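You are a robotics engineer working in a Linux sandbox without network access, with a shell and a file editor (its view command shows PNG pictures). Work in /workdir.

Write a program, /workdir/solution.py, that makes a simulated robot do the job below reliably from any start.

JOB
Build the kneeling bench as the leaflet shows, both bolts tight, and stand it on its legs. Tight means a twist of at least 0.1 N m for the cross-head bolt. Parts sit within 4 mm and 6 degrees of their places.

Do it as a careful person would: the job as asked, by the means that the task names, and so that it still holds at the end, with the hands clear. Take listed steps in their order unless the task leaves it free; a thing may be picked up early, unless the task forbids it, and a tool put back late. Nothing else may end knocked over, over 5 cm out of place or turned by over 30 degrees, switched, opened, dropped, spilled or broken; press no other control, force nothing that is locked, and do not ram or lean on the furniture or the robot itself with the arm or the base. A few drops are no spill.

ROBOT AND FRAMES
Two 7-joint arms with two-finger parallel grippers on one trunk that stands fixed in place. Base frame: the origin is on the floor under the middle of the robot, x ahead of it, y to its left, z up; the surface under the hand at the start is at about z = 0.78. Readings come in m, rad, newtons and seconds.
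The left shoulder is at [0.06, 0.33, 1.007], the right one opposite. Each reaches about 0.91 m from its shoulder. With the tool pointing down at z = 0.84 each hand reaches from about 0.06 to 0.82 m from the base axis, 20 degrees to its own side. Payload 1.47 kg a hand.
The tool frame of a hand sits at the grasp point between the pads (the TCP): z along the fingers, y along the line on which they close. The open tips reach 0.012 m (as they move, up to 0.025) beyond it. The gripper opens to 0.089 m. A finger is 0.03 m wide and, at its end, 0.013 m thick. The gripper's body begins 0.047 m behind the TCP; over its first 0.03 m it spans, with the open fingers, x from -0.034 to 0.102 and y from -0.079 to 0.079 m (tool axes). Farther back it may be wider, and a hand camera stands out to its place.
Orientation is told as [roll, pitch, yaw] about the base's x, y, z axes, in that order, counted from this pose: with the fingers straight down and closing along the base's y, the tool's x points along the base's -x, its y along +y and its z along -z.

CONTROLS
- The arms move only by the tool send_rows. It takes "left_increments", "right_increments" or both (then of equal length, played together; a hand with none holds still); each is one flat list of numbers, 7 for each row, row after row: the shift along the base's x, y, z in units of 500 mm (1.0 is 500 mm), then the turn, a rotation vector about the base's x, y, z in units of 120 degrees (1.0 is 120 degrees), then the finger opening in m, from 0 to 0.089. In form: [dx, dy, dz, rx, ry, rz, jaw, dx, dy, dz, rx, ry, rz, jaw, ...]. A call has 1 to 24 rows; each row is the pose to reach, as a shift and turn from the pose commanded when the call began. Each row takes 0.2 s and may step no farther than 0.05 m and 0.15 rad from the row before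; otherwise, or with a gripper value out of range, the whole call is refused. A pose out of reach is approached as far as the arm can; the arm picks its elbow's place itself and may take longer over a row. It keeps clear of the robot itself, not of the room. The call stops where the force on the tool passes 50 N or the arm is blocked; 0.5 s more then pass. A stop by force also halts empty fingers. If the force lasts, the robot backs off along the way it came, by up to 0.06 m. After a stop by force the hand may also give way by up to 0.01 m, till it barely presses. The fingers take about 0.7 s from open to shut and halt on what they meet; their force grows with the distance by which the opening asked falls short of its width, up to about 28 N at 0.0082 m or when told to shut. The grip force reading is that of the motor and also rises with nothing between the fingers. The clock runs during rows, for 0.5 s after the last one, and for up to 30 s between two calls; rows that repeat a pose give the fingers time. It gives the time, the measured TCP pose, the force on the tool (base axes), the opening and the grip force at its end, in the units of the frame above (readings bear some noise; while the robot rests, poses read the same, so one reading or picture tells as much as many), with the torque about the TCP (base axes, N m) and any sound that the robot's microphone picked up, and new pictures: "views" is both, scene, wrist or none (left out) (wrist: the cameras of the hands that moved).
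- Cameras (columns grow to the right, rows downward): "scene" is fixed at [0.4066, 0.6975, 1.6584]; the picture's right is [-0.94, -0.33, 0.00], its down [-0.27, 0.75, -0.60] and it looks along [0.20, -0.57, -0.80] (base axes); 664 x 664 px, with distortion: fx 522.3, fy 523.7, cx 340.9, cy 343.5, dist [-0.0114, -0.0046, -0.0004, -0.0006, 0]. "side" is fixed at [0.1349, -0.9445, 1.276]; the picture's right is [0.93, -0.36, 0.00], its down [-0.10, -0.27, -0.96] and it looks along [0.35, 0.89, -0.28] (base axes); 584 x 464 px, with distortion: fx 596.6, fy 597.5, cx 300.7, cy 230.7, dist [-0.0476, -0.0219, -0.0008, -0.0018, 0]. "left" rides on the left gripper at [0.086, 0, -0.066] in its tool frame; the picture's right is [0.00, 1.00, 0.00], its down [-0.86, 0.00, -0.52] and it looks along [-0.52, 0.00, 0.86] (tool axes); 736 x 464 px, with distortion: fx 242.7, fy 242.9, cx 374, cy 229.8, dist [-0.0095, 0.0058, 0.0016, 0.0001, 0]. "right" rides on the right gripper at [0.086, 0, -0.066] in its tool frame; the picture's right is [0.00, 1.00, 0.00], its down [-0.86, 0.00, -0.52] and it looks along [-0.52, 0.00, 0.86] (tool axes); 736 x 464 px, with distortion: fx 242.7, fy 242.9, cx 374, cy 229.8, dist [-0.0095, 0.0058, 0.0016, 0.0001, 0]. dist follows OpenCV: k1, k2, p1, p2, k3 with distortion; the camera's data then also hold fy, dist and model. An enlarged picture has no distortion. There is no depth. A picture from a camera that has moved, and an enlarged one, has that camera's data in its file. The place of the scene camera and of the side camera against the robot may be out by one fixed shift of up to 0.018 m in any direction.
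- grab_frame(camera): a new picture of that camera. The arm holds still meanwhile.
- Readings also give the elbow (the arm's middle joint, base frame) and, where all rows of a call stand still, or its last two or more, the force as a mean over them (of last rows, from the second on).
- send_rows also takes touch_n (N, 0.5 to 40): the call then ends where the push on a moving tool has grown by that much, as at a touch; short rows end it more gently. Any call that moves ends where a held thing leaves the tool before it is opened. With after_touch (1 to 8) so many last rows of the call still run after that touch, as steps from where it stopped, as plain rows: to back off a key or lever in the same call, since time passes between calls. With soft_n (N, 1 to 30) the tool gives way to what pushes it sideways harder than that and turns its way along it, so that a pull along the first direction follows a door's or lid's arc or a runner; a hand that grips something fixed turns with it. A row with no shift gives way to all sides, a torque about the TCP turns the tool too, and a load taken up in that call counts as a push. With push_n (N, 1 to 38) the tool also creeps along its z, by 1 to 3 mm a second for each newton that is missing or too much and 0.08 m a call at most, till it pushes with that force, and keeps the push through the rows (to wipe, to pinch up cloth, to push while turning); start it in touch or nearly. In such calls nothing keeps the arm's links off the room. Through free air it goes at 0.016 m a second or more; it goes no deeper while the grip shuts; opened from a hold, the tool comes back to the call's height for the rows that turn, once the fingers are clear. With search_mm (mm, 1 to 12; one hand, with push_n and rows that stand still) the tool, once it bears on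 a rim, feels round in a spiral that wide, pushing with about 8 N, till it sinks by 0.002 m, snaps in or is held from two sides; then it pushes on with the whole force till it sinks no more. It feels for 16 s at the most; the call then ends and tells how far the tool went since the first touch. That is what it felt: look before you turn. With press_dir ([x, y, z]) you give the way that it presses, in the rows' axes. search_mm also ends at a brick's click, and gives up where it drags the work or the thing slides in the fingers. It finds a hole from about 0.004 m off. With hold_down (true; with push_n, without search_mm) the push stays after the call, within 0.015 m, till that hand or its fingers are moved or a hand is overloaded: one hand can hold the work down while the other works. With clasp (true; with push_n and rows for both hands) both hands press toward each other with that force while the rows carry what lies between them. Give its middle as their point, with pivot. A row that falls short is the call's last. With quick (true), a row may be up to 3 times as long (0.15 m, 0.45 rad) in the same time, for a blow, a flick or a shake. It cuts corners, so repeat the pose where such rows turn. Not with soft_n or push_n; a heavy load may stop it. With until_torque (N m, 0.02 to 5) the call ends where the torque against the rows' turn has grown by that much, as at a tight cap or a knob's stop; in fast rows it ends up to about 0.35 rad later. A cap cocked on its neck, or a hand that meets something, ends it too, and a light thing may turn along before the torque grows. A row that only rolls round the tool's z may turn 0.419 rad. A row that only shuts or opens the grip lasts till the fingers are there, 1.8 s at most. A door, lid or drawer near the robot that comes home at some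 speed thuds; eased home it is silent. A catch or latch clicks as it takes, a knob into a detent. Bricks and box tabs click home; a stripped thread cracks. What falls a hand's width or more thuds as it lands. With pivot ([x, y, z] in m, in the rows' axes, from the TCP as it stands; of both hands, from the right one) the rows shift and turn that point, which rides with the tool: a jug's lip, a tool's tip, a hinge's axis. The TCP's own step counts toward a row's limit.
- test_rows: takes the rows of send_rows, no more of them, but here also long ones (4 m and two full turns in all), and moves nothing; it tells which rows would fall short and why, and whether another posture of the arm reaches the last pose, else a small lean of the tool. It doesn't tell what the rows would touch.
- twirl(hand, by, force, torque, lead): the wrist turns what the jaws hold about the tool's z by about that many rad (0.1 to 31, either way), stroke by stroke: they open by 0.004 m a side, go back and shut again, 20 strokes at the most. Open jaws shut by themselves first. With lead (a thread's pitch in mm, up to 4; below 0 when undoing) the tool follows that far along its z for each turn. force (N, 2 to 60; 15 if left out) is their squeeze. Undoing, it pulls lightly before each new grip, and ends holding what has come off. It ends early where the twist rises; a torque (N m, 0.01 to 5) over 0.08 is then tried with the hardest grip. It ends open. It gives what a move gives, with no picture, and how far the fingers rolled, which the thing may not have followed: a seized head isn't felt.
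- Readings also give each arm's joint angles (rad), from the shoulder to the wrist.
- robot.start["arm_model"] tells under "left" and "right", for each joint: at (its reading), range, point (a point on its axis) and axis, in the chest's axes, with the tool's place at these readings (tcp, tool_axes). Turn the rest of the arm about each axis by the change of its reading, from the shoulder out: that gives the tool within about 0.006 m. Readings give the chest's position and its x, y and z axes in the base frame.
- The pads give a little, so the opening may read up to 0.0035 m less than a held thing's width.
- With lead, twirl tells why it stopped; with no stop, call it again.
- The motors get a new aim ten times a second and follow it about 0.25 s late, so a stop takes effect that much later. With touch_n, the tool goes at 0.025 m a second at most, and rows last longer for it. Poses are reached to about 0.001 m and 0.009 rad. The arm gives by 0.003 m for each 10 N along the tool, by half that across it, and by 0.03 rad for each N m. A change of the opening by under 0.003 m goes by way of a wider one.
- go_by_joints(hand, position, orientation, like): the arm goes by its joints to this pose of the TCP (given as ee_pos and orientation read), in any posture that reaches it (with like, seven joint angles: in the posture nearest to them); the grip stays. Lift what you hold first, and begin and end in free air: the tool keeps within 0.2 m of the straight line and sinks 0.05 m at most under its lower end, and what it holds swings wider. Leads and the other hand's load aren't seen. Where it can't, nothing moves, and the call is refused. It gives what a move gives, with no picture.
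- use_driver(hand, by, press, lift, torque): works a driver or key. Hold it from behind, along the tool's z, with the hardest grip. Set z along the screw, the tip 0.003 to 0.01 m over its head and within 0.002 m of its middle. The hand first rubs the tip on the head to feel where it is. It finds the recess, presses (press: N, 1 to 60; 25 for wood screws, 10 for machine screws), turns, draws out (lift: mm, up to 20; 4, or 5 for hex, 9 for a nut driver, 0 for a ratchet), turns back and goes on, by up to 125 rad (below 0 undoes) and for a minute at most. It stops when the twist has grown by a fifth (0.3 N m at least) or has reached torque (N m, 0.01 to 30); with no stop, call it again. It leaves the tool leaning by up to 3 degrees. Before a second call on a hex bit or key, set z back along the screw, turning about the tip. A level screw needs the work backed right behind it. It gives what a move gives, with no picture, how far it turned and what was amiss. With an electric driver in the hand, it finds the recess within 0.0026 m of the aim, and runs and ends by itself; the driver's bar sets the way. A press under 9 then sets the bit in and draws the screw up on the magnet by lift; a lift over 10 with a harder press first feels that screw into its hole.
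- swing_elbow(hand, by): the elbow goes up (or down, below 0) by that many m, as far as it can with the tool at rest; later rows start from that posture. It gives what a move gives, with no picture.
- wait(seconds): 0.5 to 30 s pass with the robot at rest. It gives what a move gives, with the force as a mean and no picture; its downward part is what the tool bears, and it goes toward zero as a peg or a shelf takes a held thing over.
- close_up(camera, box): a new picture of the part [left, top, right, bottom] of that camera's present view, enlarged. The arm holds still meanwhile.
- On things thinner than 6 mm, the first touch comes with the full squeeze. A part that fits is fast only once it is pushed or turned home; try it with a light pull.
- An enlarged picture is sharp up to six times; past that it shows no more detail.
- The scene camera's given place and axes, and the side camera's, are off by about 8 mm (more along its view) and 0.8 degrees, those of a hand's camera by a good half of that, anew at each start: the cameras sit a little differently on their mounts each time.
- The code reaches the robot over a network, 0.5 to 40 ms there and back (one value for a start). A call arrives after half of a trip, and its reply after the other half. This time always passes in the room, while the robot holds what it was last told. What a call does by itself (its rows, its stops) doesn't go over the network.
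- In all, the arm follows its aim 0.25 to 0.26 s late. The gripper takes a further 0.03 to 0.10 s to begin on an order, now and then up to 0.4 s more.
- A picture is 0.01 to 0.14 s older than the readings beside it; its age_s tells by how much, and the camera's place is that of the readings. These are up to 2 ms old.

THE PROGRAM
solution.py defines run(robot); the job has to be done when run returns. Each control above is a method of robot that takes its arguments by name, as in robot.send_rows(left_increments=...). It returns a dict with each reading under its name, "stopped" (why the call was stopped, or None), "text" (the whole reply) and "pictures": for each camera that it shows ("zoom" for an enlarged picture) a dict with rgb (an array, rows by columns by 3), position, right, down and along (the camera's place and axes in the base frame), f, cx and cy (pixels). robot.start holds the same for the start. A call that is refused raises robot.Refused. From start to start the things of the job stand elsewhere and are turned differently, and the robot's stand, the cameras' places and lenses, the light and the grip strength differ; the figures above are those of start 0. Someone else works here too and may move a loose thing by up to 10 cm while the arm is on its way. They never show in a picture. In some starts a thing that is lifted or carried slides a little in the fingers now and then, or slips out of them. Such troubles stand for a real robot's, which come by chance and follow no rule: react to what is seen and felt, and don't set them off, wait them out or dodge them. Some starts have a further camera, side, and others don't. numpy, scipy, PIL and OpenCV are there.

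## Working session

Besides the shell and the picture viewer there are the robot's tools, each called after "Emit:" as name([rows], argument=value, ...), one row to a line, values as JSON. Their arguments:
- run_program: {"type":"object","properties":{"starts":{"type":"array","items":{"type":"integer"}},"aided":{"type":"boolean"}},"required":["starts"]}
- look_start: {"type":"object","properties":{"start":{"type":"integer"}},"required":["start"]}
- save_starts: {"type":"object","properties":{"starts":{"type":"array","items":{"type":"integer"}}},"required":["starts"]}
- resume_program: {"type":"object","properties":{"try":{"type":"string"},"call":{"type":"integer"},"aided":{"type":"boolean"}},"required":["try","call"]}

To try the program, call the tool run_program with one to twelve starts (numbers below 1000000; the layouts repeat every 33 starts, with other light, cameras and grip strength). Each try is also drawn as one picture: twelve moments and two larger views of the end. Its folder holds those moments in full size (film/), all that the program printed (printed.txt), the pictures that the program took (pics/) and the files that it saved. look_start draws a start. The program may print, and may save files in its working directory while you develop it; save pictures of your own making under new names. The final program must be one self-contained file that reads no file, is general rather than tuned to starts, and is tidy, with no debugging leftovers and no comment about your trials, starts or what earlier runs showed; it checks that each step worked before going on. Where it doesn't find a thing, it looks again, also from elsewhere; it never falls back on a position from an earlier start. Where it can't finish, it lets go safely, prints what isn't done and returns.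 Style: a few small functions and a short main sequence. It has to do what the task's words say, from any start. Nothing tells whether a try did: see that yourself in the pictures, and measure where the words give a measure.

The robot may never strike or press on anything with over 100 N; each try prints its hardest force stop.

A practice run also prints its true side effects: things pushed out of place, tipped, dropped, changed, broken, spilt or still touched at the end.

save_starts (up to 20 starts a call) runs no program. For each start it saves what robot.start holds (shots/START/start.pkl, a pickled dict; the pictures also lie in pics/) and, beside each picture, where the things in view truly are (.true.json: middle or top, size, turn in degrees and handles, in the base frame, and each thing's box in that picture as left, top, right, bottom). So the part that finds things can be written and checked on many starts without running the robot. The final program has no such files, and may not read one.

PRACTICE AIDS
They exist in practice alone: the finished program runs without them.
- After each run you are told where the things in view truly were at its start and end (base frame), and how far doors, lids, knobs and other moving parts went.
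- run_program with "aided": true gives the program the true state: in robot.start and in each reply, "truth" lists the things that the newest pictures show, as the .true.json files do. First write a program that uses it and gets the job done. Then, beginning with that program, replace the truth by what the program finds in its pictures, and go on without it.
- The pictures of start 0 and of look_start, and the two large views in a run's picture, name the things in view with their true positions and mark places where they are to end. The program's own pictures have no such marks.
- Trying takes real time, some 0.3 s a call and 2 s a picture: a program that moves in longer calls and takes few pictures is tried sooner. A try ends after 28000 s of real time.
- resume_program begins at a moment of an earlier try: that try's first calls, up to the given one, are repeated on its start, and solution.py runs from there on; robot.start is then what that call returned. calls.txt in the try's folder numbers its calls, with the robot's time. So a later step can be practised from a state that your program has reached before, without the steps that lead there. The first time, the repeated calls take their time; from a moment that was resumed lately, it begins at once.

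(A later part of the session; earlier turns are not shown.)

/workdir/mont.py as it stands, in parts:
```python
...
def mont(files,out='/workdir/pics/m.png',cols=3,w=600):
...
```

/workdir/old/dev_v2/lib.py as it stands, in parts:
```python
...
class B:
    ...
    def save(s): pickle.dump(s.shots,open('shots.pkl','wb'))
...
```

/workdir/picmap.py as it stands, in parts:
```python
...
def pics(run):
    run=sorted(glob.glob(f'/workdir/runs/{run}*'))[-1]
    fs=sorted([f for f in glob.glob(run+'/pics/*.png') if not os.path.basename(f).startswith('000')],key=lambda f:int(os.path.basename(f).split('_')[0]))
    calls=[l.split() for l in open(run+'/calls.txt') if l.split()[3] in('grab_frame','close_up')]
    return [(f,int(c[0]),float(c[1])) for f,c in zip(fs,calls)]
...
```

Emit:
run_program(starts=[428,417,400,402,405,409,413,420,422,425])

```text
start 428: the program ran to its end; ended at 1116 s after 789 calls; force stops 0; side effects: none; picture: runs/064_start428/film.png
truly, at the start (base frame, m): bench seat middle [0.439, 0.05, 0.79], turned -91.0 degrees; bench leg middle [0.62, 0.186, 0.881], turned -89.0 degrees; bench leg middle [0.622, 0.116, 0.881], turned 91.0 degrees; locking bar middle [0.692, 0.397, 0.789], turned -44.0 degrees; cross-head bolt middle [0.745, 0.068, 0.799], turned 36.0 degrees; cross-head bolt middle [0.623, -0.003, 0.799], turned -50.0 degrees; electric cross screwdriver middle [0.391, 0.364, 0.939], turned -5.0 degrees; way bar (green end pushed in: it drives in; red: o middle [0.39, 0.359, 0.888], slid to 0.005 (shut -0.005, open 0.005); cross screwdriver middle [0.474, 0.358, 0.881], turned -5.0 degrees; electric cross screwdriver shaft middle [0.391, 0.365, 0.835], turned to 0.0 degrees (shut 0.0, open 360.0);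 tool block middle [0.433, 0.362, 0.815], turned -5.0 degrees; leg holder middle [0.621, 0.126, 0.795], turned -89.0 degrees
truly, at the end (base frame, m): bench seat middle [0.439, 0.052, 0.941], turned -90.0 degrees; bench leg middle [0.428, 0.213, 0.857], turned -90.0 degrees; bench leg middle [0.426, -0.107, 0.857], turned -90.0 degrees; locking bar middle [0.435, 0.053, 0.913], turned 89.0 degrees; cross-head bolt middle [0.435, -0.033, 0.919], turned 96.0 degrees; cross-head bolt middle [0.436, 0.137, 0.919], turned -22.0 degrees; electric cross screwdriver middle [0.392, 0.366, 0.939], turned -5.0 degrees; way bar (green end pushed in: it drives in; red: o middle [0.391, 0.361, 0.889], slid to 0.005 (shut -0.005, open 0.005); cross screwdriver middle [0.477, 0.356, 0.881], turned -146.0 degrees; electric cross screwdriver shaft middle [0.391, 0.366, 0.835], turned to 0.0 degrees (shut 0.0, open 360.0); tool block middle [0.433, 0.362, 0.815], turned -5.0 degrees
truly, parts that move: way bar (green end pushed in: it drives in; red: o slides from -5 (shut) to 5 (open) mm: 5 at the start, 5 to 5 on the way, 5 at the end; electric cross screwdriver shaft turns from 0 (shut) to 360 (open) degrees: 0 at the start, -0.1 to 0 on the way, 0 at the end; left prop table drawer slides from 0 (shut) to 705 (open) mm: 0 at the start, 0 to 0 on the way, 0 at the end; right prop table drawer slides from 0 (shut) to 705 (open) mm: 0 at the start, 0 to 0 on the way, 0 at the end
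Trouble with tightening the bolts: the left arm stopped: stopped in row 9 (left hand): the held thing left the tool; the commanded pose is now the measured one
The bench is built, its bolts are tight and it stands on its legs.

start 417: the program ran to its end; ended at 970 s after 671 calls; force stops 0; side effects: none; picture: runs/064_start417/film.png
truly, at the start (base frame, m): bench seat middle [0.422, 0.106, 0.79], turned -92.0 degrees; bench leg middle [0.623, 0.216, 0.881], turned -91.0 degrees; bench leg middle [0.621, 0.146, 0.881], turned 89.0 degrees; locking bar middle [0.634, 0.379, 0.789], turned -4.0 degrees; cross-head bolt middle [0.697, 0.018, 0.799], turned 93.0 degrees; cross-head bolt middle [0.738, 0.31, 0.799], turned -74.0 degrees; electric cross screwdriver middle [0.391, 0.512, 0.939], turned -12.0 degrees; cross screwdriver middle [0.473, 0.495, 0.881], turned -12.0 degrees; way bar (green end pushed in: it drives in; red: o middle [0.39, 0.507, 0.888], slid to 0.005 (shut -0.005, open 0.005); electric cross screwdriver shaft middle [0.391, 0.513, 0.835], turned to 0.0 degrees (shut 0.0, open 360.0); tool block middle [0.432, 0.504, 0.815], turned -12.0 degrees; leg holder middle [0.621, 0.156, 0.795], turned -91.0 degrees
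truly, at the end (base frame, m): bench seat middle [0.419, 0.105, 0.941], turned -92.0 degrees; bench leg middle [0.412, 0.265, 0.857], turned -92.0 degrees; bench leg middle [0.404, -0.054, 0.857], turned -92.0 degrees; locking bar middle [0.416, 0.106, 0.913], turned 88.0 degrees; electric cross screwdriver middle [0.391, 0.512, 0.939], turned -12.0 degrees; way bar (green end pushed in: it drives in; red: o middle [0.39, 0.507, 0.888], slid to 0.005 (shut -0.005, open 0.005); cross screwdriver middle [0.476, 0.495, 0.881], turned 2.0 degrees; electric cross screwdriver shaft middle [0.391, 0.513, 0.835], turned to 0.0 degrees (shut 0.0, open 360.0); tool block middle [0.432, 0.504, 0.815], turned -12.0 degrees
truly, parts that move: way bar (green end pushed in: it drives in; red: o slides from -5 (shut) to 5 (open) mm: 5 at the start, 5 to 5 on the way, 5 at the end; electric cross screwdriver shaft turns from 0 (shut) to 360 (open) degrees: 0 at the start, 0 to 0 on the way, 0 at the end; left prop table drawer slides from 0 (shut) to 705 (open) mm: 0 at the start, 0 to 0 on the way, 0 at the end; right prop table drawer slides from 0 (shut) to 705 (open) mm: 0 at the start, 0 to 0 on the way, 0 at the end
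The bench is built, its bolts are tight and it stands on its legs.

start 400: the program ran to its end; ended at 927 s after 624 calls; force stops 0; side effects: none; picture: runs/064_start400/film.png
truly, at the start (base frame, m): bench seat middle [0.517, 0.071, 0.79], turned -95.0 degrees; bench leg middle [0.724, 0.189, 0.881], turned -92.0 degrees; bench leg middle [0.721, 0.119, 0.881], turned 88.0 degrees; locking bar middle [0.726, 0.331, 0.789], turned 1.0 degrees; cross-head bolt middle [0.72, 0.252, 0.799], turned -97.0 degrees; cross-head bolt middle [0.689, -0.018, 0.799], turned 158.0 degrees; electric cross screwdriver middle [0.569, 0.432, 0.939], turned -7.0 degrees; way bar (green end pushed in: it drives in; red: o middle [0.568, 0.427, 0.888], slid to 0.005 (shut -0.005, open 0.005); leg holder middle [0.722, 0.129, 0.795], turned -92.0 degrees; electric cross screwdriver shaft middle [0.569, 0.433, 0.835], turned to 0.0 degrees (shut 0.0, open 360.0); cross screwdriver middle [0.652, 0.423, 0.881], turned -7.0 degrees
truly, at the end (base frame, m): bench seat middle [0.518, 0.03, 0.941], turned -94.0 degrees; bench leg middle [0.518, 0.19, 0.857], turned -94.0 degrees; bench leg middle [0.494, -0.129, 0.857], turned -94.0 degrees; locking bar middle [0.513, 0.029, 0.913], turned 85.0 degrees; cross-head bolt middle [0.508, -0.055, 0.919], turned -120.0 degrees; electric cross screwdriver middle [0.569, 0.432, 0.939], turned -7.0 degrees; way bar (green end pushed in: it drives in; red: o middle [0.568, 0.427, 0.888], slid to 0.005 (shut -0.005, open 0.005); electric cross screwdriver shaft middle [0.569, 0.433, 0.835], turned to 0.1 degrees (shut 0.0, open 360.0); cross screwdriver middle [0.653, 0.422, 0.881], turned -16.0 degrees
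truly, parts that move: way bar (green end pushed in: it drives in; red: o slides from -5 (shut) to 5 (open) mm: 5 at the start, 5 to 5 on the way, 5 at the end; electric cross screwdriver shaft turns from 0 (shut) to 360 (open) degrees: 0 at the start, 0 to 0.1 on the way, 0.1 at the end; left prop table drawer slides from 0 (shut) to 705 (open) mm: 0 at the start, 0 to 0 on the way, 0 at the end
The bench is built, its bolts are tight and it stands on its legs.

start 402: the program ran to its end; ended at 935 s after 627 calls; force stops 0; side effects: none; picture: runs/064_start402/film.png
truly, at the start (base frame, m): bench seat middle [0.366, 0.062, 0.79], turned -93.0 degrees; bench leg middle [0.576, 0.197, 0.881], turned -85.0 degrees; bench leg middle [0.582, 0.127, 0.881], turned 95.0 degrees; locking bar middle [0.634, 0.339, 0.789], turned 1.0 degrees; cross-head bolt middle [0.508, 0.0, 0.799], turned 33.0 degrees; cross-head bolt middle [0.651, 0.294, 0.799], turned 29.0 degrees; electric cross screwdriver middle [0.36, 0.415, 0.939], turned 1.0 degrees; way bar (green end pushed in: it drives in; red: o middle [0.36, 0.411, 0.888], slid to 0.005 (shut -0.005, open 0.005); cross screwdriver middle [0.443, 0.417, 0.881], turned 1.0 degrees; electric cross screwdriver shaft middle [0.359, 0.416, 0.835], turned to 0.0 degrees (shut 0.0, open 360.0); tool block middle [0.402, 0.417, 0.815], turned 1.0 degrees; leg holder middle [0.581, 0.137, 0.795], turned -85.0 degrees
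truly, at the end (base frame, m): bench seat middle [0.36, 0.062, 0.941], turned -92.0 degrees; bench leg middle [0.355, 0.222, 0.857], turned -92.0 degrees; bench leg middle [0.343, -0.098, 0.857], turned -92.0 degrees; locking bar middle [0.357, 0.062, 0.913], turned 88.0 degrees; cross-head bolt middle [0.354, -0.023, 0.919], turned 162.0 degrees; electric cross screwdriver middle [0.36, 0.415, 0.939], turned 1.0 degrees; way bar (green end pushed in: it drives in; red: o middle [0.36, 0.411, 0.888], slid to 0.005 (shut -0.005, open 0.005); cross screwdriver middle [0.446, 0.416, 0.881], turned -10.0 degrees; electric cross screwdriver shaft middle [0.359, 0.416, 0.835], turned to 0.1 degrees (shut 0.0, open 360.0); tool block middle [0.402, 0.417, 0.815], turned 1.0 degrees
truly, parts that move: way bar (green end pushed in: it drives in; red: o slides from -5 (shut) to 5 (open) mm: 5 at the start, 5 to 5 on the way, 5 at the end; electric cross screwdriver shaft turns from 0 (shut) to 360 (open) degrees: 0 at the start, 0 to 0.1 on the way, 0.1 at the end
The bench is built, its bolts are tight and it stands on its legs.

start 405: the program ran to its end; ended at 1472 s after 628 calls; force stops 0; side effects: kb tools was pushed out of place; picture: runs/064_start405/film.png
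truly, at the start (base frame, m): bench seat middle [0.435, 0.109, 0.79], turned -92.0 degrees; bench leg middle [0.641, 0.19, 0.881], turned -91.0 degrees; bench leg middle [0.639, 0.12, 0.881], turned 89.0 degrees; locking bar middle [0.715, 0.422, 0.789], turned 129.0 degrees; cross-head bolt middle [0.555, 0.252, 0.799], turned 156.0 degrees; cross-head bolt middle [0.616, -0.02, 0.799], turned 49.0 degrees; electric cross screwdriver middle [0.436, 0.403, 0.939], turned 35.0 degrees; way bar (green end pushed in: it drives in; red: o middle [0.439, 0.399, 0.888], slid to 0.005 (shut -0.005, open 0.005); cross screwdriver middle [0.504, 0.451, 0.881], turned 35.0 degrees; electric cross screwdriver shaft middle [0.436, 0.403, 0.835], turned to 0.0 degrees (shut 0.0, open 360.0); tool block middle [0.47, 0.428, 0.815], turned 35.0 degrees; leg holder middle [0.64, 0.13, 0.795], turned -91.0 degrees
truly, at the end (base frame, m): bench seat middle [0.435, 0.109, 0.79], turned -92.0 degrees; bench leg middle [0.44, 0.269, 0.875], turned -91.0 degrees; bench leg middle [0.431, -0.051, 0.875], turned -92.0 degrees; locking bar middle [0.436, 0.109, 0.819], turned -92.0 degrees; cross-head bolt middle [0.433, 0.024, 0.818], turned 19.0 degrees; cross-head bolt middle [0.437, 0.194, 0.818], turned 121.0 degrees; electric cross screwdriver middle [0.443, 0.354, 0.939], turned 0.0 degrees; way bar (green end pushed in: it drives in; red: o middle [0.444, 0.35, 0.888], slid to 0.005 (shut -0.005, open 0.005); electric cross screwdriver shaft middle [0.444, 0.355, 0.835], turned to -0.0 degrees (shut 0.0, open 360.0); tool block middle [0.487, 0.354, 0.815], turned -3.0 degrees; cross screwdriver middle [0.556, 0.522, 0.792], turned 158.0 degrees
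truly, parts that move: way bar (green end pushed in: it drives in; red: o slides from -5 (shut) to 5 (open) mm: 5 at the start, 5 to 5 on the way, 5 at the end; electric cross screwdriver shaft turns from 0 (shut) to 360 (open) degrees: 0 at the start, 0 to 0 on the way, -0 at the end; left prop table drawer slides from 0 (shut) to 705 (open) mm: 0 at the start, 0 to 0 on the way, 0 at the end
Trouble with tightening the bolts: the driver does not meet what is under it
Trouble with tightening the bolts: the driver does not meet what is under it
Trouble with tightening the bolts: the driver has turned in the fingers
Trouble with tightening the bolts: no hand can get at the driver
Trouble with tightening the bolts: no hand can get at the driver
Trouble with tightening the bolts: the driver is not to be seen
Trouble with tightening the bolts: the driver is not to be seen
Trouble with tightening the bolts: the driver is not to be seen
Trouble with tightening the bolts: the driver is not to be seen
Trouble with tightening the bolts: the driver is not to be seen
Trouble with tightening the bolts: no hand can get at the driver
Trouble with tightening the bolts: no hand can get at the driver
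Trouble with tightening the bolts: the driver is not to be seen
Trouble with tightening the bolts: the driver is not to be seen
Not done: tightening the bolts, putting the driver back, standing the bench up

start 409: the program ran to its end; ended at 938 s after 638 calls; force stops 0; side effects: none; picture: runs/064_start409/film.png
truly, at the start (base frame, m): bench seat middle [0.419, 0.155, 0.79], turned -86.0 degrees; bench leg middle [0.682, 0.199, 0.881], turned -110.0 degrees; bench leg middle [0.659, 0.133, 0.881], turned 70.0 degrees; locking bar middle [0.71, 0.465, 0.789], turned 30.0 degrees; cross-head bolt middle [0.689, 0.3, 0.799], turned -156.0 degrees; cross-head bolt middle [0.647, 0.294, 0.799], turned 177.0 degrees; electric cross screwdriver middle [0.393, 0.455, 0.939], turned 35.0 degrees; way bar (green end pushed in: it drives in; red: o middle [0.395, 0.451, 0.888], slid to 0.005 (shut -0.005, open 0.005); cross screwdriver middle [0.46, 0.504, 0.881], turned 35.0 degrees; electric cross screwdriver shaft middle [0.392, 0.456, 0.835], turned to 0.0 degrees (shut 0.0, open 360.0); tool block middle [0.427, 0.48, 0.815], turned 35.0 degrees; leg holder middle [0.662, 0.142, 0.795], turned -110.0 degrees
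truly, at the end (base frame, m): bench seat middle [0.418, 0.153, 0.941], turned -85.0 degrees; bench leg middle [0.393, 0.311, 0.857], turned -85.0 degrees; bench leg middle [0.42, -0.008, 0.857], turned -85.0 degrees; locking bar middle [0.414, 0.151, 0.913], turned 95.0 degrees; electric cross screwdriver middle [0.393, 0.455, 0.939], turned 35.0 degrees; way bar (green end pushed in: it drives in; red: o middle [0.395, 0.451, 0.888], slid to 0.005 (shut -0.005, open 0.005); cross screwdriver middle [0.462, 0.507, 0.881], turned 16.0 degrees; electric cross screwdriver shaft middle [0.392, 0.456, 0.835], turned to 0.0 degrees (shut 0.0, open 360.0); tool block middle [0.427, 0.48, 0.815], turned 35.0 degrees
truly, parts that move: way bar (green end pushed in: it drives in; red: o slides from -5 (shut) to 5 (open) mm: 5 at the start, 5 to 5 on the way, 5 at the end; electric cross screwdriver shaft turns from 0 (shut) to 360 (open) degrees: 0 at the start, 0 to 0 on the way, 0 at the end
The bench is built, its bolts are tight and it stands on its legs.

start 413: the program ran to its end; ended at 1209 s after 835 calls; force stops 0; side effects: none; picture: runs/064_start413/film.png
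truly, at the start (base frame, m): bench seat middle [0.322, -0.183, 0.79], turned -88.0 degrees; bench leg middle [0.578, -0.143, 0.881], turned -113.0 degrees; bench leg middle [0.55, -0.208, 0.881], turned 67.0 degrees; locking bar middle [0.501, 0.085, 0.789], turned 0.0 degrees; cross-head bolt middle [0.562, 0.039, 0.799], turned -73.0 degrees; cross-head bolt middle [0.45, 0.033, 0.799], turned 129.0 degrees; electric cross screwdriver middle [0.29, 0.184, 0.939], turned 9.0 degrees; cross screwdriver middle [0.372, 0.198, 0.881], turned 9.0 degrees; way bar (green end pushed in: it drives in; red: o middle [0.291, 0.18, 0.888], slid to 0.005 (shut -0.005, open 0.005); electric cross screwdriver shaft middle [0.29, 0.185, 0.835], turned to 0.0 degrees (shut 0.0, open 360.0); tool block middle [0.332, 0.192, 0.815], turned 9.0 degrees; flaxseed eye pillow middle [0.526, -0.625, 0.792]; leg holder middle [0.554, -0.199, 0.795], turned -113.0 degrees; rolled green yoga mat middle [0.775, -0.389, 0.841]
truly, at the end (base frame, m): bench seat middle [0.32, -0.181, 0.941], turned -89.0 degrees; bench leg middle [0.305, -0.021, 0.857], turned -89.0 degrees; bench leg middle [0.311, -0.341, 0.857], turned -89.0 degrees; locking bar middle [0.315, -0.181, 0.913], turned 91.0 degrees; cross-head bolt middle [0.315, -0.096, 0.919], turned -72.0 degrees; cross-head bolt middle [0.318, -0.266, 0.919], turned 7.0 degrees; electric cross screwdriver middle [0.29, 0.184, 0.939], turned 9.0 degrees; way bar (green end pushed in: it drives in; red: o middle [0.291, 0.18, 0.888], slid to 0.005 (shut -0.005, open 0.005); electric cross screwdriver shaft middle [0.29, 0.185, 0.835], turned to 0.0 degrees (shut 0.0, open 360.0); cross screwdriver middle [0.375, 0.2, 0.881], turned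 29.0 degrees; tool block middle [0.332, 0.192, 0.815], turned 9.0 degrees; flaxseed eye pillow middle [0.526, -0.625, 0.792]; leg holder middle [0.554, -0.199, 0.795], turned -113.0 degrees
truly, parts that move: way bar (green end pushed in: it drives in; red: o slides from -5 (shut) to 5 (open) mm: 5 at the start, 5 to 5 on the way, 5 at the end; electric cross screwdriver shaft turns from 0 (shut) to 360 (open) degrees: 0 at the start, 0 to 0 on the way, 0 at the end; left prop table drawer slides from 0 (shut) to 705 (open) mm: 0 at the start, 0 to 0 on the way, 0 at the end; right prop table drawer slides from 0 (shut) to 705 (open) mm: 0 at the start, 0 to 0 on the way, 0 at the end
Trouble with fitting the locking bar: the left arm stopped: stopped in row 1 (left hand): the held thing left the tool; the commanded pose is now the measured one
Trouble with fitting the locking bar: the locking bar does not go in
Trouble with standing the bench up: the left arm stopped: out of reach
The bench is built, its bolts are tight and it stands on its legs.
The hands are not back at rest: the left arm stopped: out of reach

start 420: the program ran to its end; ended at 1017 s after 665 calls; force stops 1, the hardest at 55 N; side effects: none; picture: runs/064_start420/film.png
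truly, at the start (base frame, m): bench seat middle [0.409, 0.087, 0.79], turned -89.0 degrees; bench leg middle [0.643, 0.269, 0.881], turned -85.0 degrees; bench leg middle [0.649, 0.199, 0.881], turned 95.0 degrees; locking bar middle [0.722, 0.465, 0.789], turned 35.0 degrees; cross-head bolt middle [0.526, 0.132, 0.799], turned -88.0 degrees; cross-head bolt middle [0.734, 0.073, 0.799], turned -19.0 degrees; electric cross screwdriver middle [0.376, 0.468, 0.939], turned -2.0 degrees; cross screwdriver middle [0.459, 0.466, 0.881], turned -2.0 degrees; way bar (green end pushed in: it drives in; red: o middle [0.376, 0.463, 0.888], slid to 0.005 (shut -0.005, open 0.005); electric cross screwdriver shaft middle [0.376, 0.469, 0.835], turned to 0.0 degrees (shut 0.0, open 360.0); tool block middle [0.418, 0.468, 0.815], turned -2.0 degrees; leg holder middle [0.649, 0.209, 0.795], turned -85.0 degrees
truly, at the end (base frame, m): bench seat middle [0.401, 0.09, 0.941], turned -90.0 degrees; bench leg middle [0.389, 0.25, 0.857], turned -90.0 degrees; bench leg middle [0.389, -0.07, 0.857], turned -90.0 degrees; locking bar middle [0.397, 0.089, 0.913], turned 90.0 degrees; cross-head bolt middle [0.398, 0.175, 0.919], turned -63.0 degrees; cross-head bolt middle [0.398, 0.005, 0.919], turned 121.0 degrees; electric cross screwdriver middle [0.376, 0.468, 0.939], turned -2.0 degrees; way bar (green end pushed in: it drives in; red: o middle [0.376, 0.463, 0.888], slid to 0.005 (shut -0.005, open 0.005); cross screwdriver middle [0.462, 0.465, 0.881], turned -12.0 degrees; electric cross screwdriver shaft middle [0.376, 0.469, 0.835], turned to 0.0 degrees (shut 0.0, open 360.0); tool block middle [0.418, 0.468, 0.815], turned -2.0 degrees
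truly, parts that move: way bar (green end pushed in: it drives in; red: o slides from -5 (shut) to 5 (open) mm: 5 at the start, 5 to 5 on the way, 5 at the end; electric cross screwdriver shaft turns from 0 (shut) to 360 (open) degrees: 0 at the start, 0 to 0 on the way, 0 at the end; right prop table drawer slides from 0 (shut) to 705 (open) mm: 0 at the start, 0 to 0 on the way, 0 at the end
Trouble with standing the bench up: the right arm stopped: stopped in row 4 (right hand): the force on the tool passed its limit at 55 N (the readings are from after the stop); the commanded pose is now the measured one
The bench is built, its bolts are tight and it stands on its legs.

start 422: the program ran to its end; ended at 995 s after 669 calls; force stops 0; side effects: none; picture: runs/064_start422/film.png
truly, at the start (base frame, m): bench seat middle [0.468, 0.068, 0.79], turned -93.0 degrees; bench leg middle [0.67, 0.178, 0.881], turned -91.0 degrees; bench leg middle [0.668, 0.108, 0.881], turned 89.0 degrees; locking bar middle [0.709, 0.323, 0.789], turned 0.0 degrees; cross-head bolt middle [0.684, 0.262, 0.799], turned -116.0 degrees; cross-head bolt middle [0.786, 0.056, 0.799], turned 23.0 degrees; electric cross screwdriver middle [0.529, 0.446, 0.939], turned -19.0 degrees; way bar (green end pushed in: it drives in; red: o middle [0.528, 0.442, 0.888], slid to 0.005 (shut -0.005, open 0.005); cross screwdriver middle [0.609, 0.42, 0.881], turned -19.0 degrees; electric cross screwdriver shaft middle [0.53, 0.447, 0.835], turned to 0.0 degrees (shut 0.0, open 360.0); tool block middle [0.57, 0.433, 0.815], turned -19.0 degrees; leg holder middle [0.668, 0.118, 0.795], turned -91.0 degrees
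truly, at the end (base frame, m): bench seat middle [0.466, 0.069, 0.941], turned -93.0 degrees; bench leg middle [0.464, 0.23, 0.857], turned -93.0 degrees; bench leg middle [0.445, -0.09, 0.857], turned -93.0 degrees; locking bar middle [0.462, 0.069, 0.913], turned 86.0 degrees; electric cross screwdriver middle [0.529, 0.446, 0.939], turned -19.0 degrees; way bar (green end pushed in: it drives in; red: o middle [0.528, 0.442, 0.888], slid to 0.005 (shut -0.005, open 0.005); electric cross screwdriver shaft middle [0.53, 0.447, 0.835], turned to 0.0 degrees (shut 0.0, open 360.0); cross screwdriver middle [0.612, 0.419, 0.881], turned -2.0 degrees; tool block middle [0.57, 0.433, 0.815], turned -19.0 degrees
truly, parts that move: way bar (green end pushed in: it drives in; red: o slides from -5 (shut) to 5 (open) mm: 5 at the start, 5 to 5 on the way, 5 at the end; electric cross screwdriver shaft turns from 0 (shut) to 360 (open) degrees: 0 at the start, 0 to 0 on the way, 0 at the end; left prop table drawer slides from 0 (shut) to 705 (open) mm: 0 at the start, 0 to 0 on the way, 0 at the end
Trouble with fitting the locking bar: the left arm stopped: stopped in row 6 (left hand): the held thing left the tool; the commanded pose is now the measured one
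The bench is built, its bolts are tight and it stands on its legs.

start 425: the program ran to its end; ended at 1021 s after 660 calls; force stops 1, the hardest at 56 N; side effects: none; picture: runs/064_start425/film.png
truly, at the start (base frame, m): bench seat middle [0.464, 0.106, 0.79], turned -89.0 degrees; bench leg middle [0.694, 0.267, 0.881], turned -87.0 degrees; bench leg middle [0.698, 0.197, 0.881], turned 93.0 degrees; locking bar middle [0.692, 0.392, 0.789], turned 0.0 degrees; cross-head bolt middle [0.636, 0.068, 0.799], turned 67.0 degrees; cross-head bolt middle [0.667, 0.334, 0.799], turned -125.0 degrees; electric cross screwdriver middle [0.436, 0.484, 0.939], turned 15.0 degrees; way bar (green end pushed in: it drives in; red: o middle [0.437, 0.48, 0.888], slid to 0.005 (shut -0.005, open 0.005); cross screwdriver middle [0.516, 0.506, 0.881], turned 15.0 degrees; electric cross screwdriver shaft middle [0.436, 0.485, 0.835], turned to 0.0 degrees (shut 0.0, open 360.0); tool block middle [0.477, 0.496, 0.815], turned 15.0 degrees
truly, at the end (base frame, m): bench seat middle [0.459, 0.102, 0.941], turned -88.0 degrees; bench leg middle [0.441, 0.261, 0.857], turned -88.0 degrees; bench leg middle [0.454, -0.058, 0.857], turned -88.0 degrees; locking bar middle [0.455, 0.103, 0.913], turned 92.0 degrees; cross-head bolt middle [0.46, 0.017, 0.919], turned 50.0 degrees; cross-head bolt middle [0.453, 0.187, 0.919], turned -109.0 degrees; electric cross screwdriver middle [0.436, 0.484, 0.939], turned 15.0 degrees; way bar (green end pushed in: it drives in; red: o middle [0.437, 0.48, 0.888], slid to 0.005 (shut -0.005, open 0.005); cross screwdriver middle [0.519, 0.507, 0.881], turned 15.0 degrees; electric cross screwdriver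 shaft middle [0.436, 0.485, 0.835], turned to 0.0 degrees (shut 0.0, open 360.0); tool block middle [0.477, 0.496, 0.815], turned 15.0 degrees
truly, parts that move: way bar (green end pushed in: it drives in; red: o slides from -5 (shut) to 5 (open) mm: 5 at the start, 5 to 5 on the way, 5 at the end; electric cross screwdriver shaft turns from 0 (shut) to 360 (open) degrees: 0 at the start, 0 to 0 on the way, 0 at the end; left prop table drawer slides from 0 (shut) to 705 (open) mm: 0 at the start, 0 to 0 on the way, 0 at the end; right prop table drawer slides from 0 (shut) to 705 (open) mm: 0 at the start, 0 to 0 on the way, 0 at the end
Trouble with standing the bench up: the left arm stopped: stopped in row 4 (left hand): the force on the tool passed its limit at 56 N (the readings are from after the stop); the commanded pose is now the measured one
The bench is built, its bolts are tight and it stands on its legs.
```

```bash
cd /workdir; cmp solution.py old/solution_064.py && echo same; grep -n "stopped\|force" runs/064_start405/calls.txt | head -30; head -3 runs/064_start405/calls.txt | cut -c1-300; ls runs/064_start405 runs/064_start405/film; grep -n "passed its limit" runs/064_start420/calls.txt runs/064_start425/calls.txt | cut -c1-300
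```

```text
same
1 0.1 s grab_frame
2 0.1 s grab_frame
3 1.0 s send_rows
runs/064_start405:
calls.txt
film
film.png
pics
printed.txt
solution.py

runs/064_start405/film:
00_0s.png
01_39s.png
02_88s.png
03_144s.png
04_200s.png
05_292s.png
06_451s.png
07_631s.png
08_818s.png
09_1000s.png
10_1271s.png
11_1472s.png
```

View /workdir/runs/064_start405/film.png

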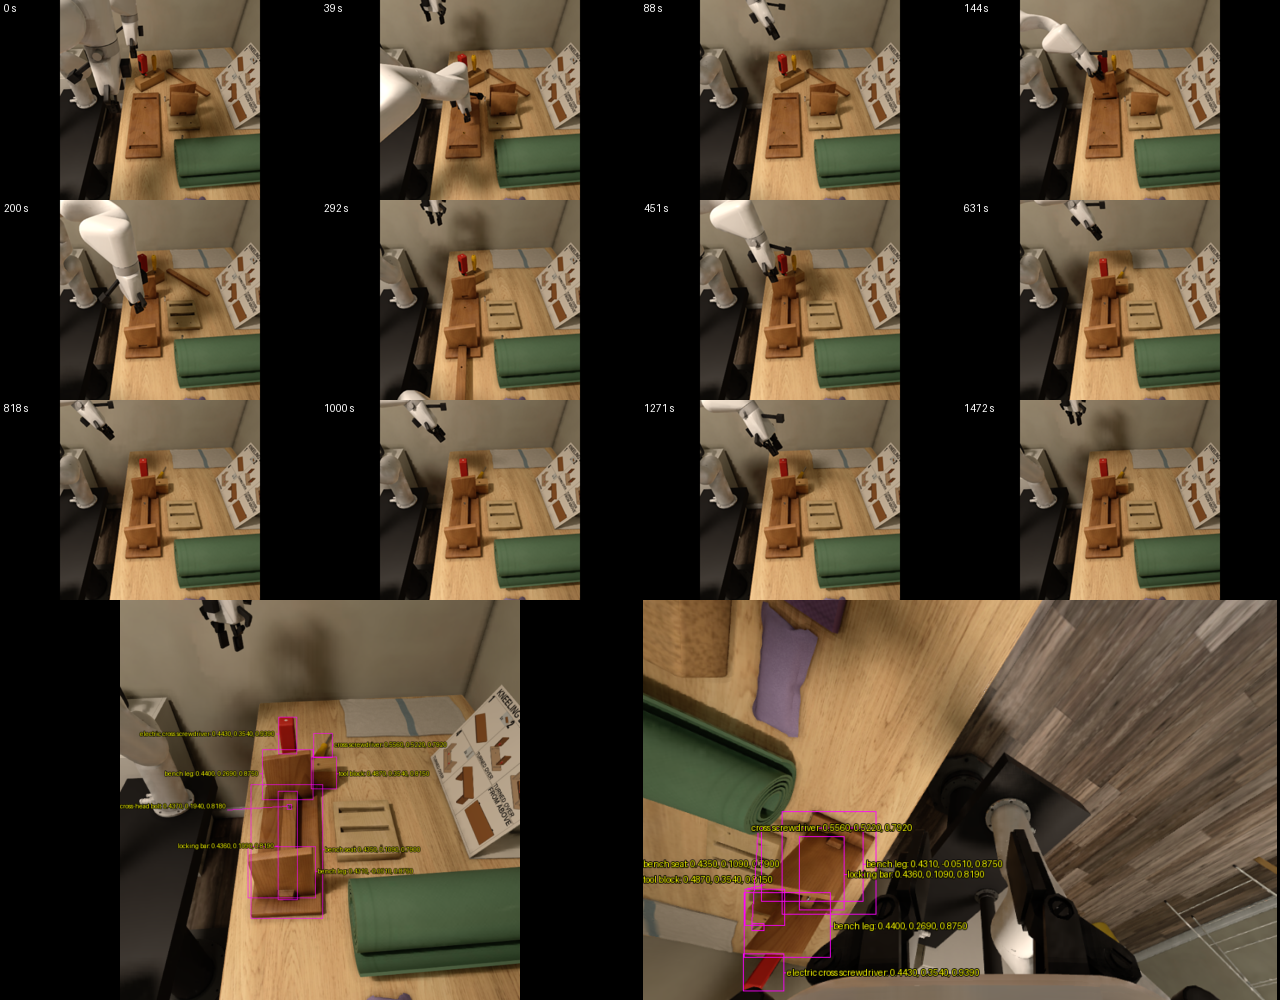

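View /workdir/runs/064_start413/film.png

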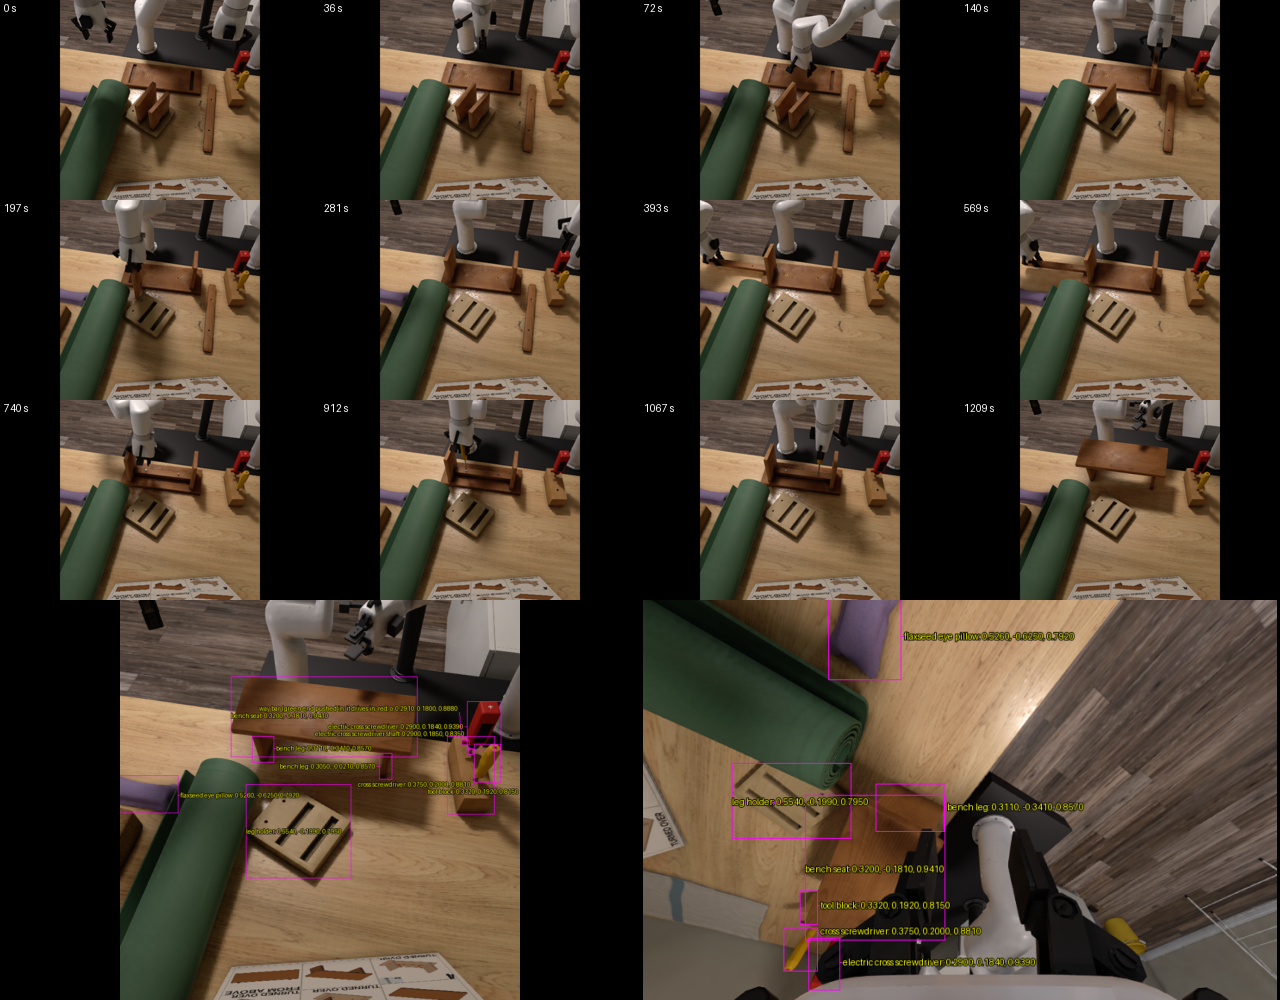

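```bash
cd /workdir; cat picmap.py | head -30; cat mont.py | head -30; awk '$2>440 && $2<600' runs/064_start405/calls.txt | tr '\n' ';' | cut -c1-3500; ls runs/064_start405/pics/*.png | wc -l
python - <<'E'
from PIL import Image
import glob
ims=[]
for s in (428,417,400,402,409,413,420,422,425):
    im=Image.open(sorted(glob.glob(f'runs/064_start{s}/film/*.png'))[-1]).convert('RGB'); ims.append(im.resize((420,int(420*im.height/im.width))))
M=Image.new('RGB',(1260,1260))
for i,im in enumerate(ims): M.paste(im,(420*(i%3),420*(i//3)))
M.save('ends_064.png')
E
```

```text
import sys,glob,json,os
def pics(run):
    run=sorted(glob.glob(f'/workdir/runs/{run}*'))[-1]
    fs=sorted([f for f in glob.glob(run+'/pics/*.png') if not os.path.basename(f).startswith('000')],key=lambda f:int(os.path.basename(f).split('_')[0]))
    calls=[l.split() for l in open(run+'/calls.txt') if l.split()[3] in('grab_frame','close_up')]
    return [(f,int(c[0]),float(c[1])) for f,c in zip(fs,calls)]
if __name__=='__main__':
    print(' '.join(f"{os.path.basename(f)[:-4]}@{t:.0f}" for f,c,t in pics(sys.argv[1]) if float(sys.argv[2])<=t<=float(sys.argv[3])))
import sys,glob,cv2,numpy as np
def mont(files,out='/workdir/pics/m.png',cols=3,w=600):
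    ims=[]
    for f in files:
        im=cv2.imread(f) if isinstance(f,str) else f
        s=min(w/im.shape[1], w*464/736/im.shape[0]) if im.shape[1]>1.3*im.shape[0] else w/im.shape[1]
        im=cv2.resize(im,None,fx=s,fy=s,interpolation=cv2.INTER_AREA)
        if isinstance(f,str): cv2.putText(im,f.split('/')[-1][:-4],(4,16),0,.5,(0,255,255),1)
        ims.append(im)
    H=max(i.shape[0] for i in ims); rows=-(-len(ims)//cols)
    M=np.zeros((H*rows,w*cols,3),np.uint8)
    for k,i in enumerate(ims): M[k//cols*H:k//cols*H+i.shape[0],k%cols*w:k%cols*w+min(w,i.shape[1])]=i[:,:w]
    cv2.imwrite(out,M)
if __name__=='__main__':
    run=sorted(glob.glob(f'/workdir/runs/{sys.argv[1]}*'))[-1]
    fs=[sorted(glob.glob(f'{run}/pics/{int(n):03d}_*.png'))[0] for n in sys.argv[4:]]
    mont(fs,cols=int(sys.argv[2]),w=int(sys.argv[3]))
316 440.9 s send_rows;317 442.6 s send_rows;318 444.6 s send_rows;319 445.5 s send_rows;320 447.0 s send_rows;321 449.5 s send_rows;322 449.5 s grab_frame;323 449.6 s close_up;324 449.8 s close_up;325 449.9 s close_up;326 451.0 s send_rows;327 453.9 s send_rows;328 453.9 s grab_frame;329 453.9 s close_up;330 454.8 s send_rows;331 455.5 s send_rows;332 459.4 s send_rows;333 460.1 s send_rows;334 461.2 s send_rows;335 463.9 s send_rows;336 463.9 s grab_frame;337 463.9 s close_up;338 466.8 s send_rows;339 468.9 s send_rows;340 471.2 s send_rows;341 471.2 s grab_frame;342 471.4 s grab_frame;343 471.4 s close_up;344 473.3 s send_rows;345 476.7 s send_rows;346 477.6 s send_rows;347 478.5 s send_rows;348 479.6 s send_rows;349 479.6 s close_up;350 479.6 s close_up;351 481.3 s send_rows;352 481.3 s close_up;353 481.3 s close_up;354 482.4 s send_rows;355 482.4 s close_up;356 482.4 s close_up;357 483.6 s send_rows;358 484.3 s send_rows;359 486.4 s send_rows;360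 487.9 s send_rows;361 488.8 s send_rows;362 488.8 s grab_frame;363 489.0 s grab_frame;364 489.0 s close_up;365 490.6 s send_rows;366 493.1 s send_rows;367 493.1 s grab_frame;368 493.1 s close_up;369 496.6 s send_rows;370 498.9 s send_rows;371 501.2 s send_rows;372 501.2 s grab_frame;373 501.2 s close_up;374 502.6 s send_rows;375 505.5 s send_rows;376 505.6 s grab_frame;377 505.6 s close_up;378 507.2 s send_rows;379 507.2 s grab_frame;380 507.3 s close_up;381 508.6 s send_rows;382 511.6 s send_rows;383 511.6 s grab_frame;384 511.6 s close_up;385 513.1 s send_rows;386 513.1 s grab_frame;387 513.1 s close_up;388 514.4 s send_rows;389 517.3 s send_rows;390 517.3 s grab_frame;391 517.4 s close_up;392 520.0 s send_rows;393 522.1 s send_rows;394 524.2 s send_rows;395 524.2 s grab_frame;396 524.3 s close_up;397 530.3 s send_rows;398 531.2 s send_rows;399 532.1 s send_rows;400 535.6 s send_rows;401 537.8 s send_rows;402 540.1 s send_rows;403 542.4 s send_rows;404 544.7 s send_rows;405 544.7 s grab_frame;406 544.7 s close_up;407 546.0 s send_rows;408 546.0 s grab_frame;409 546.0 s close_up;410 551.0 s send_rows;411 553.8 s send_rows;412 553.8 s grab_frame;413 553.8 s close_up;414 554.1 s close_up;415 554.1 s close_up;416 556.9 s send_rows;417 558.8 s send_rows;418 558.8 s grab_frame;419 558.8 s close_up;420 560.3 s send_rows;421 560.3 s grab_frame;422 560.3 s close_up;423 566.4 s send_rows;424 569.1 s send_rows;425 569.1 s grab_frame;426 569.1 s close_up;427 569.4 s close_up;428 569.4 s close_up;429 572.9 s send_rows;430 572.9 s grab_frame;431 572.9 s close_up;432 573.6 s send_rows;433 574.8 s send_rows;434 574.8 s grab_frame;435 574.8 s close_up;436 583.0 s send_rows;437 583.0 s grab_frame;438 583.0 s close_up;439 594.8 s send_rows;440 595.5 s send_rows;441 595.5 s grab_frame;442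 595.5 s close_up;
285
```

View /workdir/ends_064.png

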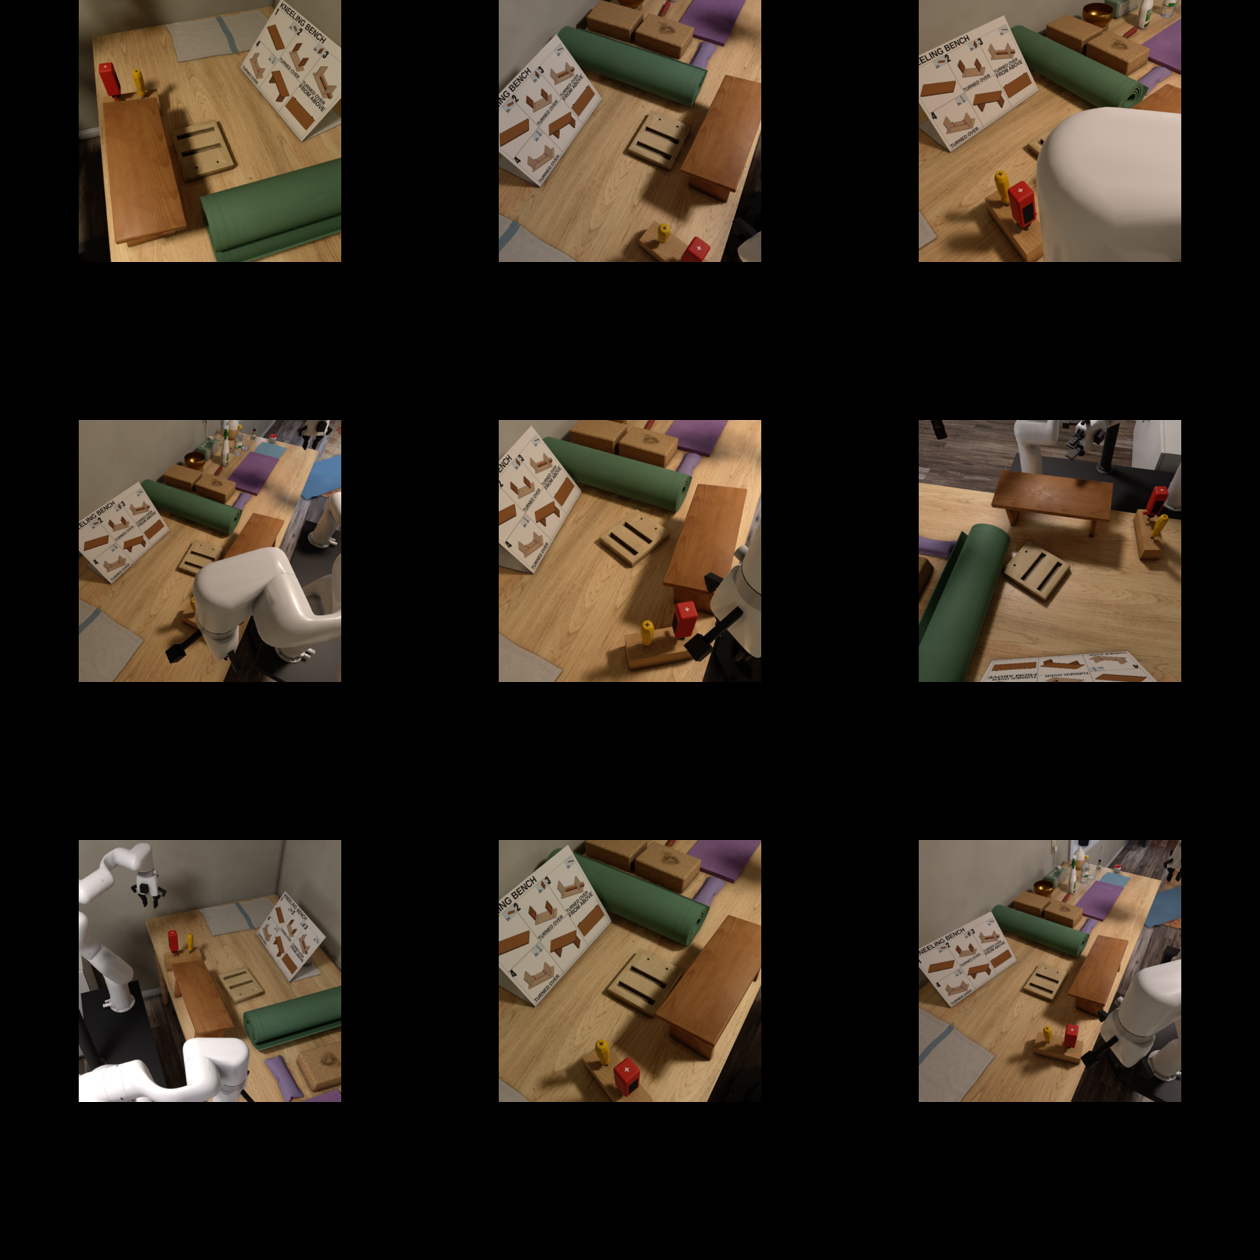

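```bash
cd /workdir; python - <<'E'
from picmap import pics
from mont import mont
P=[p for p in pics('064_start405') if 460<=p[2]<=600 and 'zoom' not in p[0]]
print([(p[0].split('/')[-1],p[2]) for p in P])
mont([p[0] for p in P][:20],cols=4,w=450)
E
grep -n "def tighten\|def take_driver\|def touch_down\|does not meet" -B1 -A14 src/g_steps.py | sed -n 1,110p
```

```text
[('376_left.png', 463.9), ('381_left.png', 471.2), ('382_left.png', 471.4), ('403_left.png', 488.8), ('404_left.png', 489.0), ('408_left.png', 493.1), ('413_left.png', 501.2), ('418_left.png', 505.6), ('421_left.png', 507.2), ('425_left.png', 511.6), ('428_left.png', 513.1), ('432_left.png', 517.3), ('437_left.png', 524.2), ('448_left.png', 544.7), ('451_left.png', 546.0), ('455_left.png', 553.8), ('462_left.png', 558.8), ('465_left.png', 560.3), ('469_left.png', 569.1), ('474_left.png', 572.9), ('478_left.png', 574.8), ('481_left.png', 583.0), ('486_left.png', 595.5)]
70-    if not hand.shift(UP * (spot[2] - 0.02 - part.lead[2]), 0.025, touch_n=3):
71:        raise Trouble(f"the {part.kind.name} does not meet what is under it")
72-    part.put(part.pose + UP * (spot[2] - part.lead[2]), hand)
73-    hand.shift(UP * lift)
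74-
75-
76-def insert(hand, goal, way, depth, offsets, force, firm):
77-    """Feel the held part into an opening that begins so deep before a goal; on the rim, try a little aside."""
78-    part, lead = hand.held, hand.held.kind.lead
79-    to_go = lambda: (goal @ lead - part.lead) @ way
80-    if hand.move((goal + -way * (depth + 0.003)) @ part.local.inv, 0.025, part.lead, touch_n=2 * force):
81-        raise Trouble(f"the {part.kind.name} met something early")
82-    for offset in offsets:
83-        before = goal + (offset - way * (depth + 0.003))
84-        hand.settle(before @ part.local.inv, before @ lead)
85-        hand.shift(way * (to_go() - depth + 0.0075), 0.015, touch_n=force)
--
512-
513:def tighten(rig):
514-    """The hand driver draws both bolts tight; for a new grip it is first stood in its block."""
515-    driver = rig.one(DRIVER)
516-    over = lambda bolt: [[pose @ flat(yaw=-k * np.pi / 4) for k in range(5)] for pose in driver.alike(flat(bolt.pose.p))]
517-
518-    def plan_for():
519-        plan = choose(rig, driver, DRIVER_GRIPS, 0.085, *map(over, loose))
520-        return plan if plan.hand else choose(rig, driver, DRIVER_GRIPS, 0.085, over(loose[0]))
521-
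522-    for _ in range(14):
523-        loose = [bolt for bolt in rig.all(BOLT) if bolt not in rig.tight]
524-        loose.sort(key=lambda bolt: -length(bolt.pose.p - rig.driver_home.p))
525-        if not loose:
526-            return
527-        if at_home(rig) or (driver.carrier and not has_slid(driver) and plan_for().hand):
```

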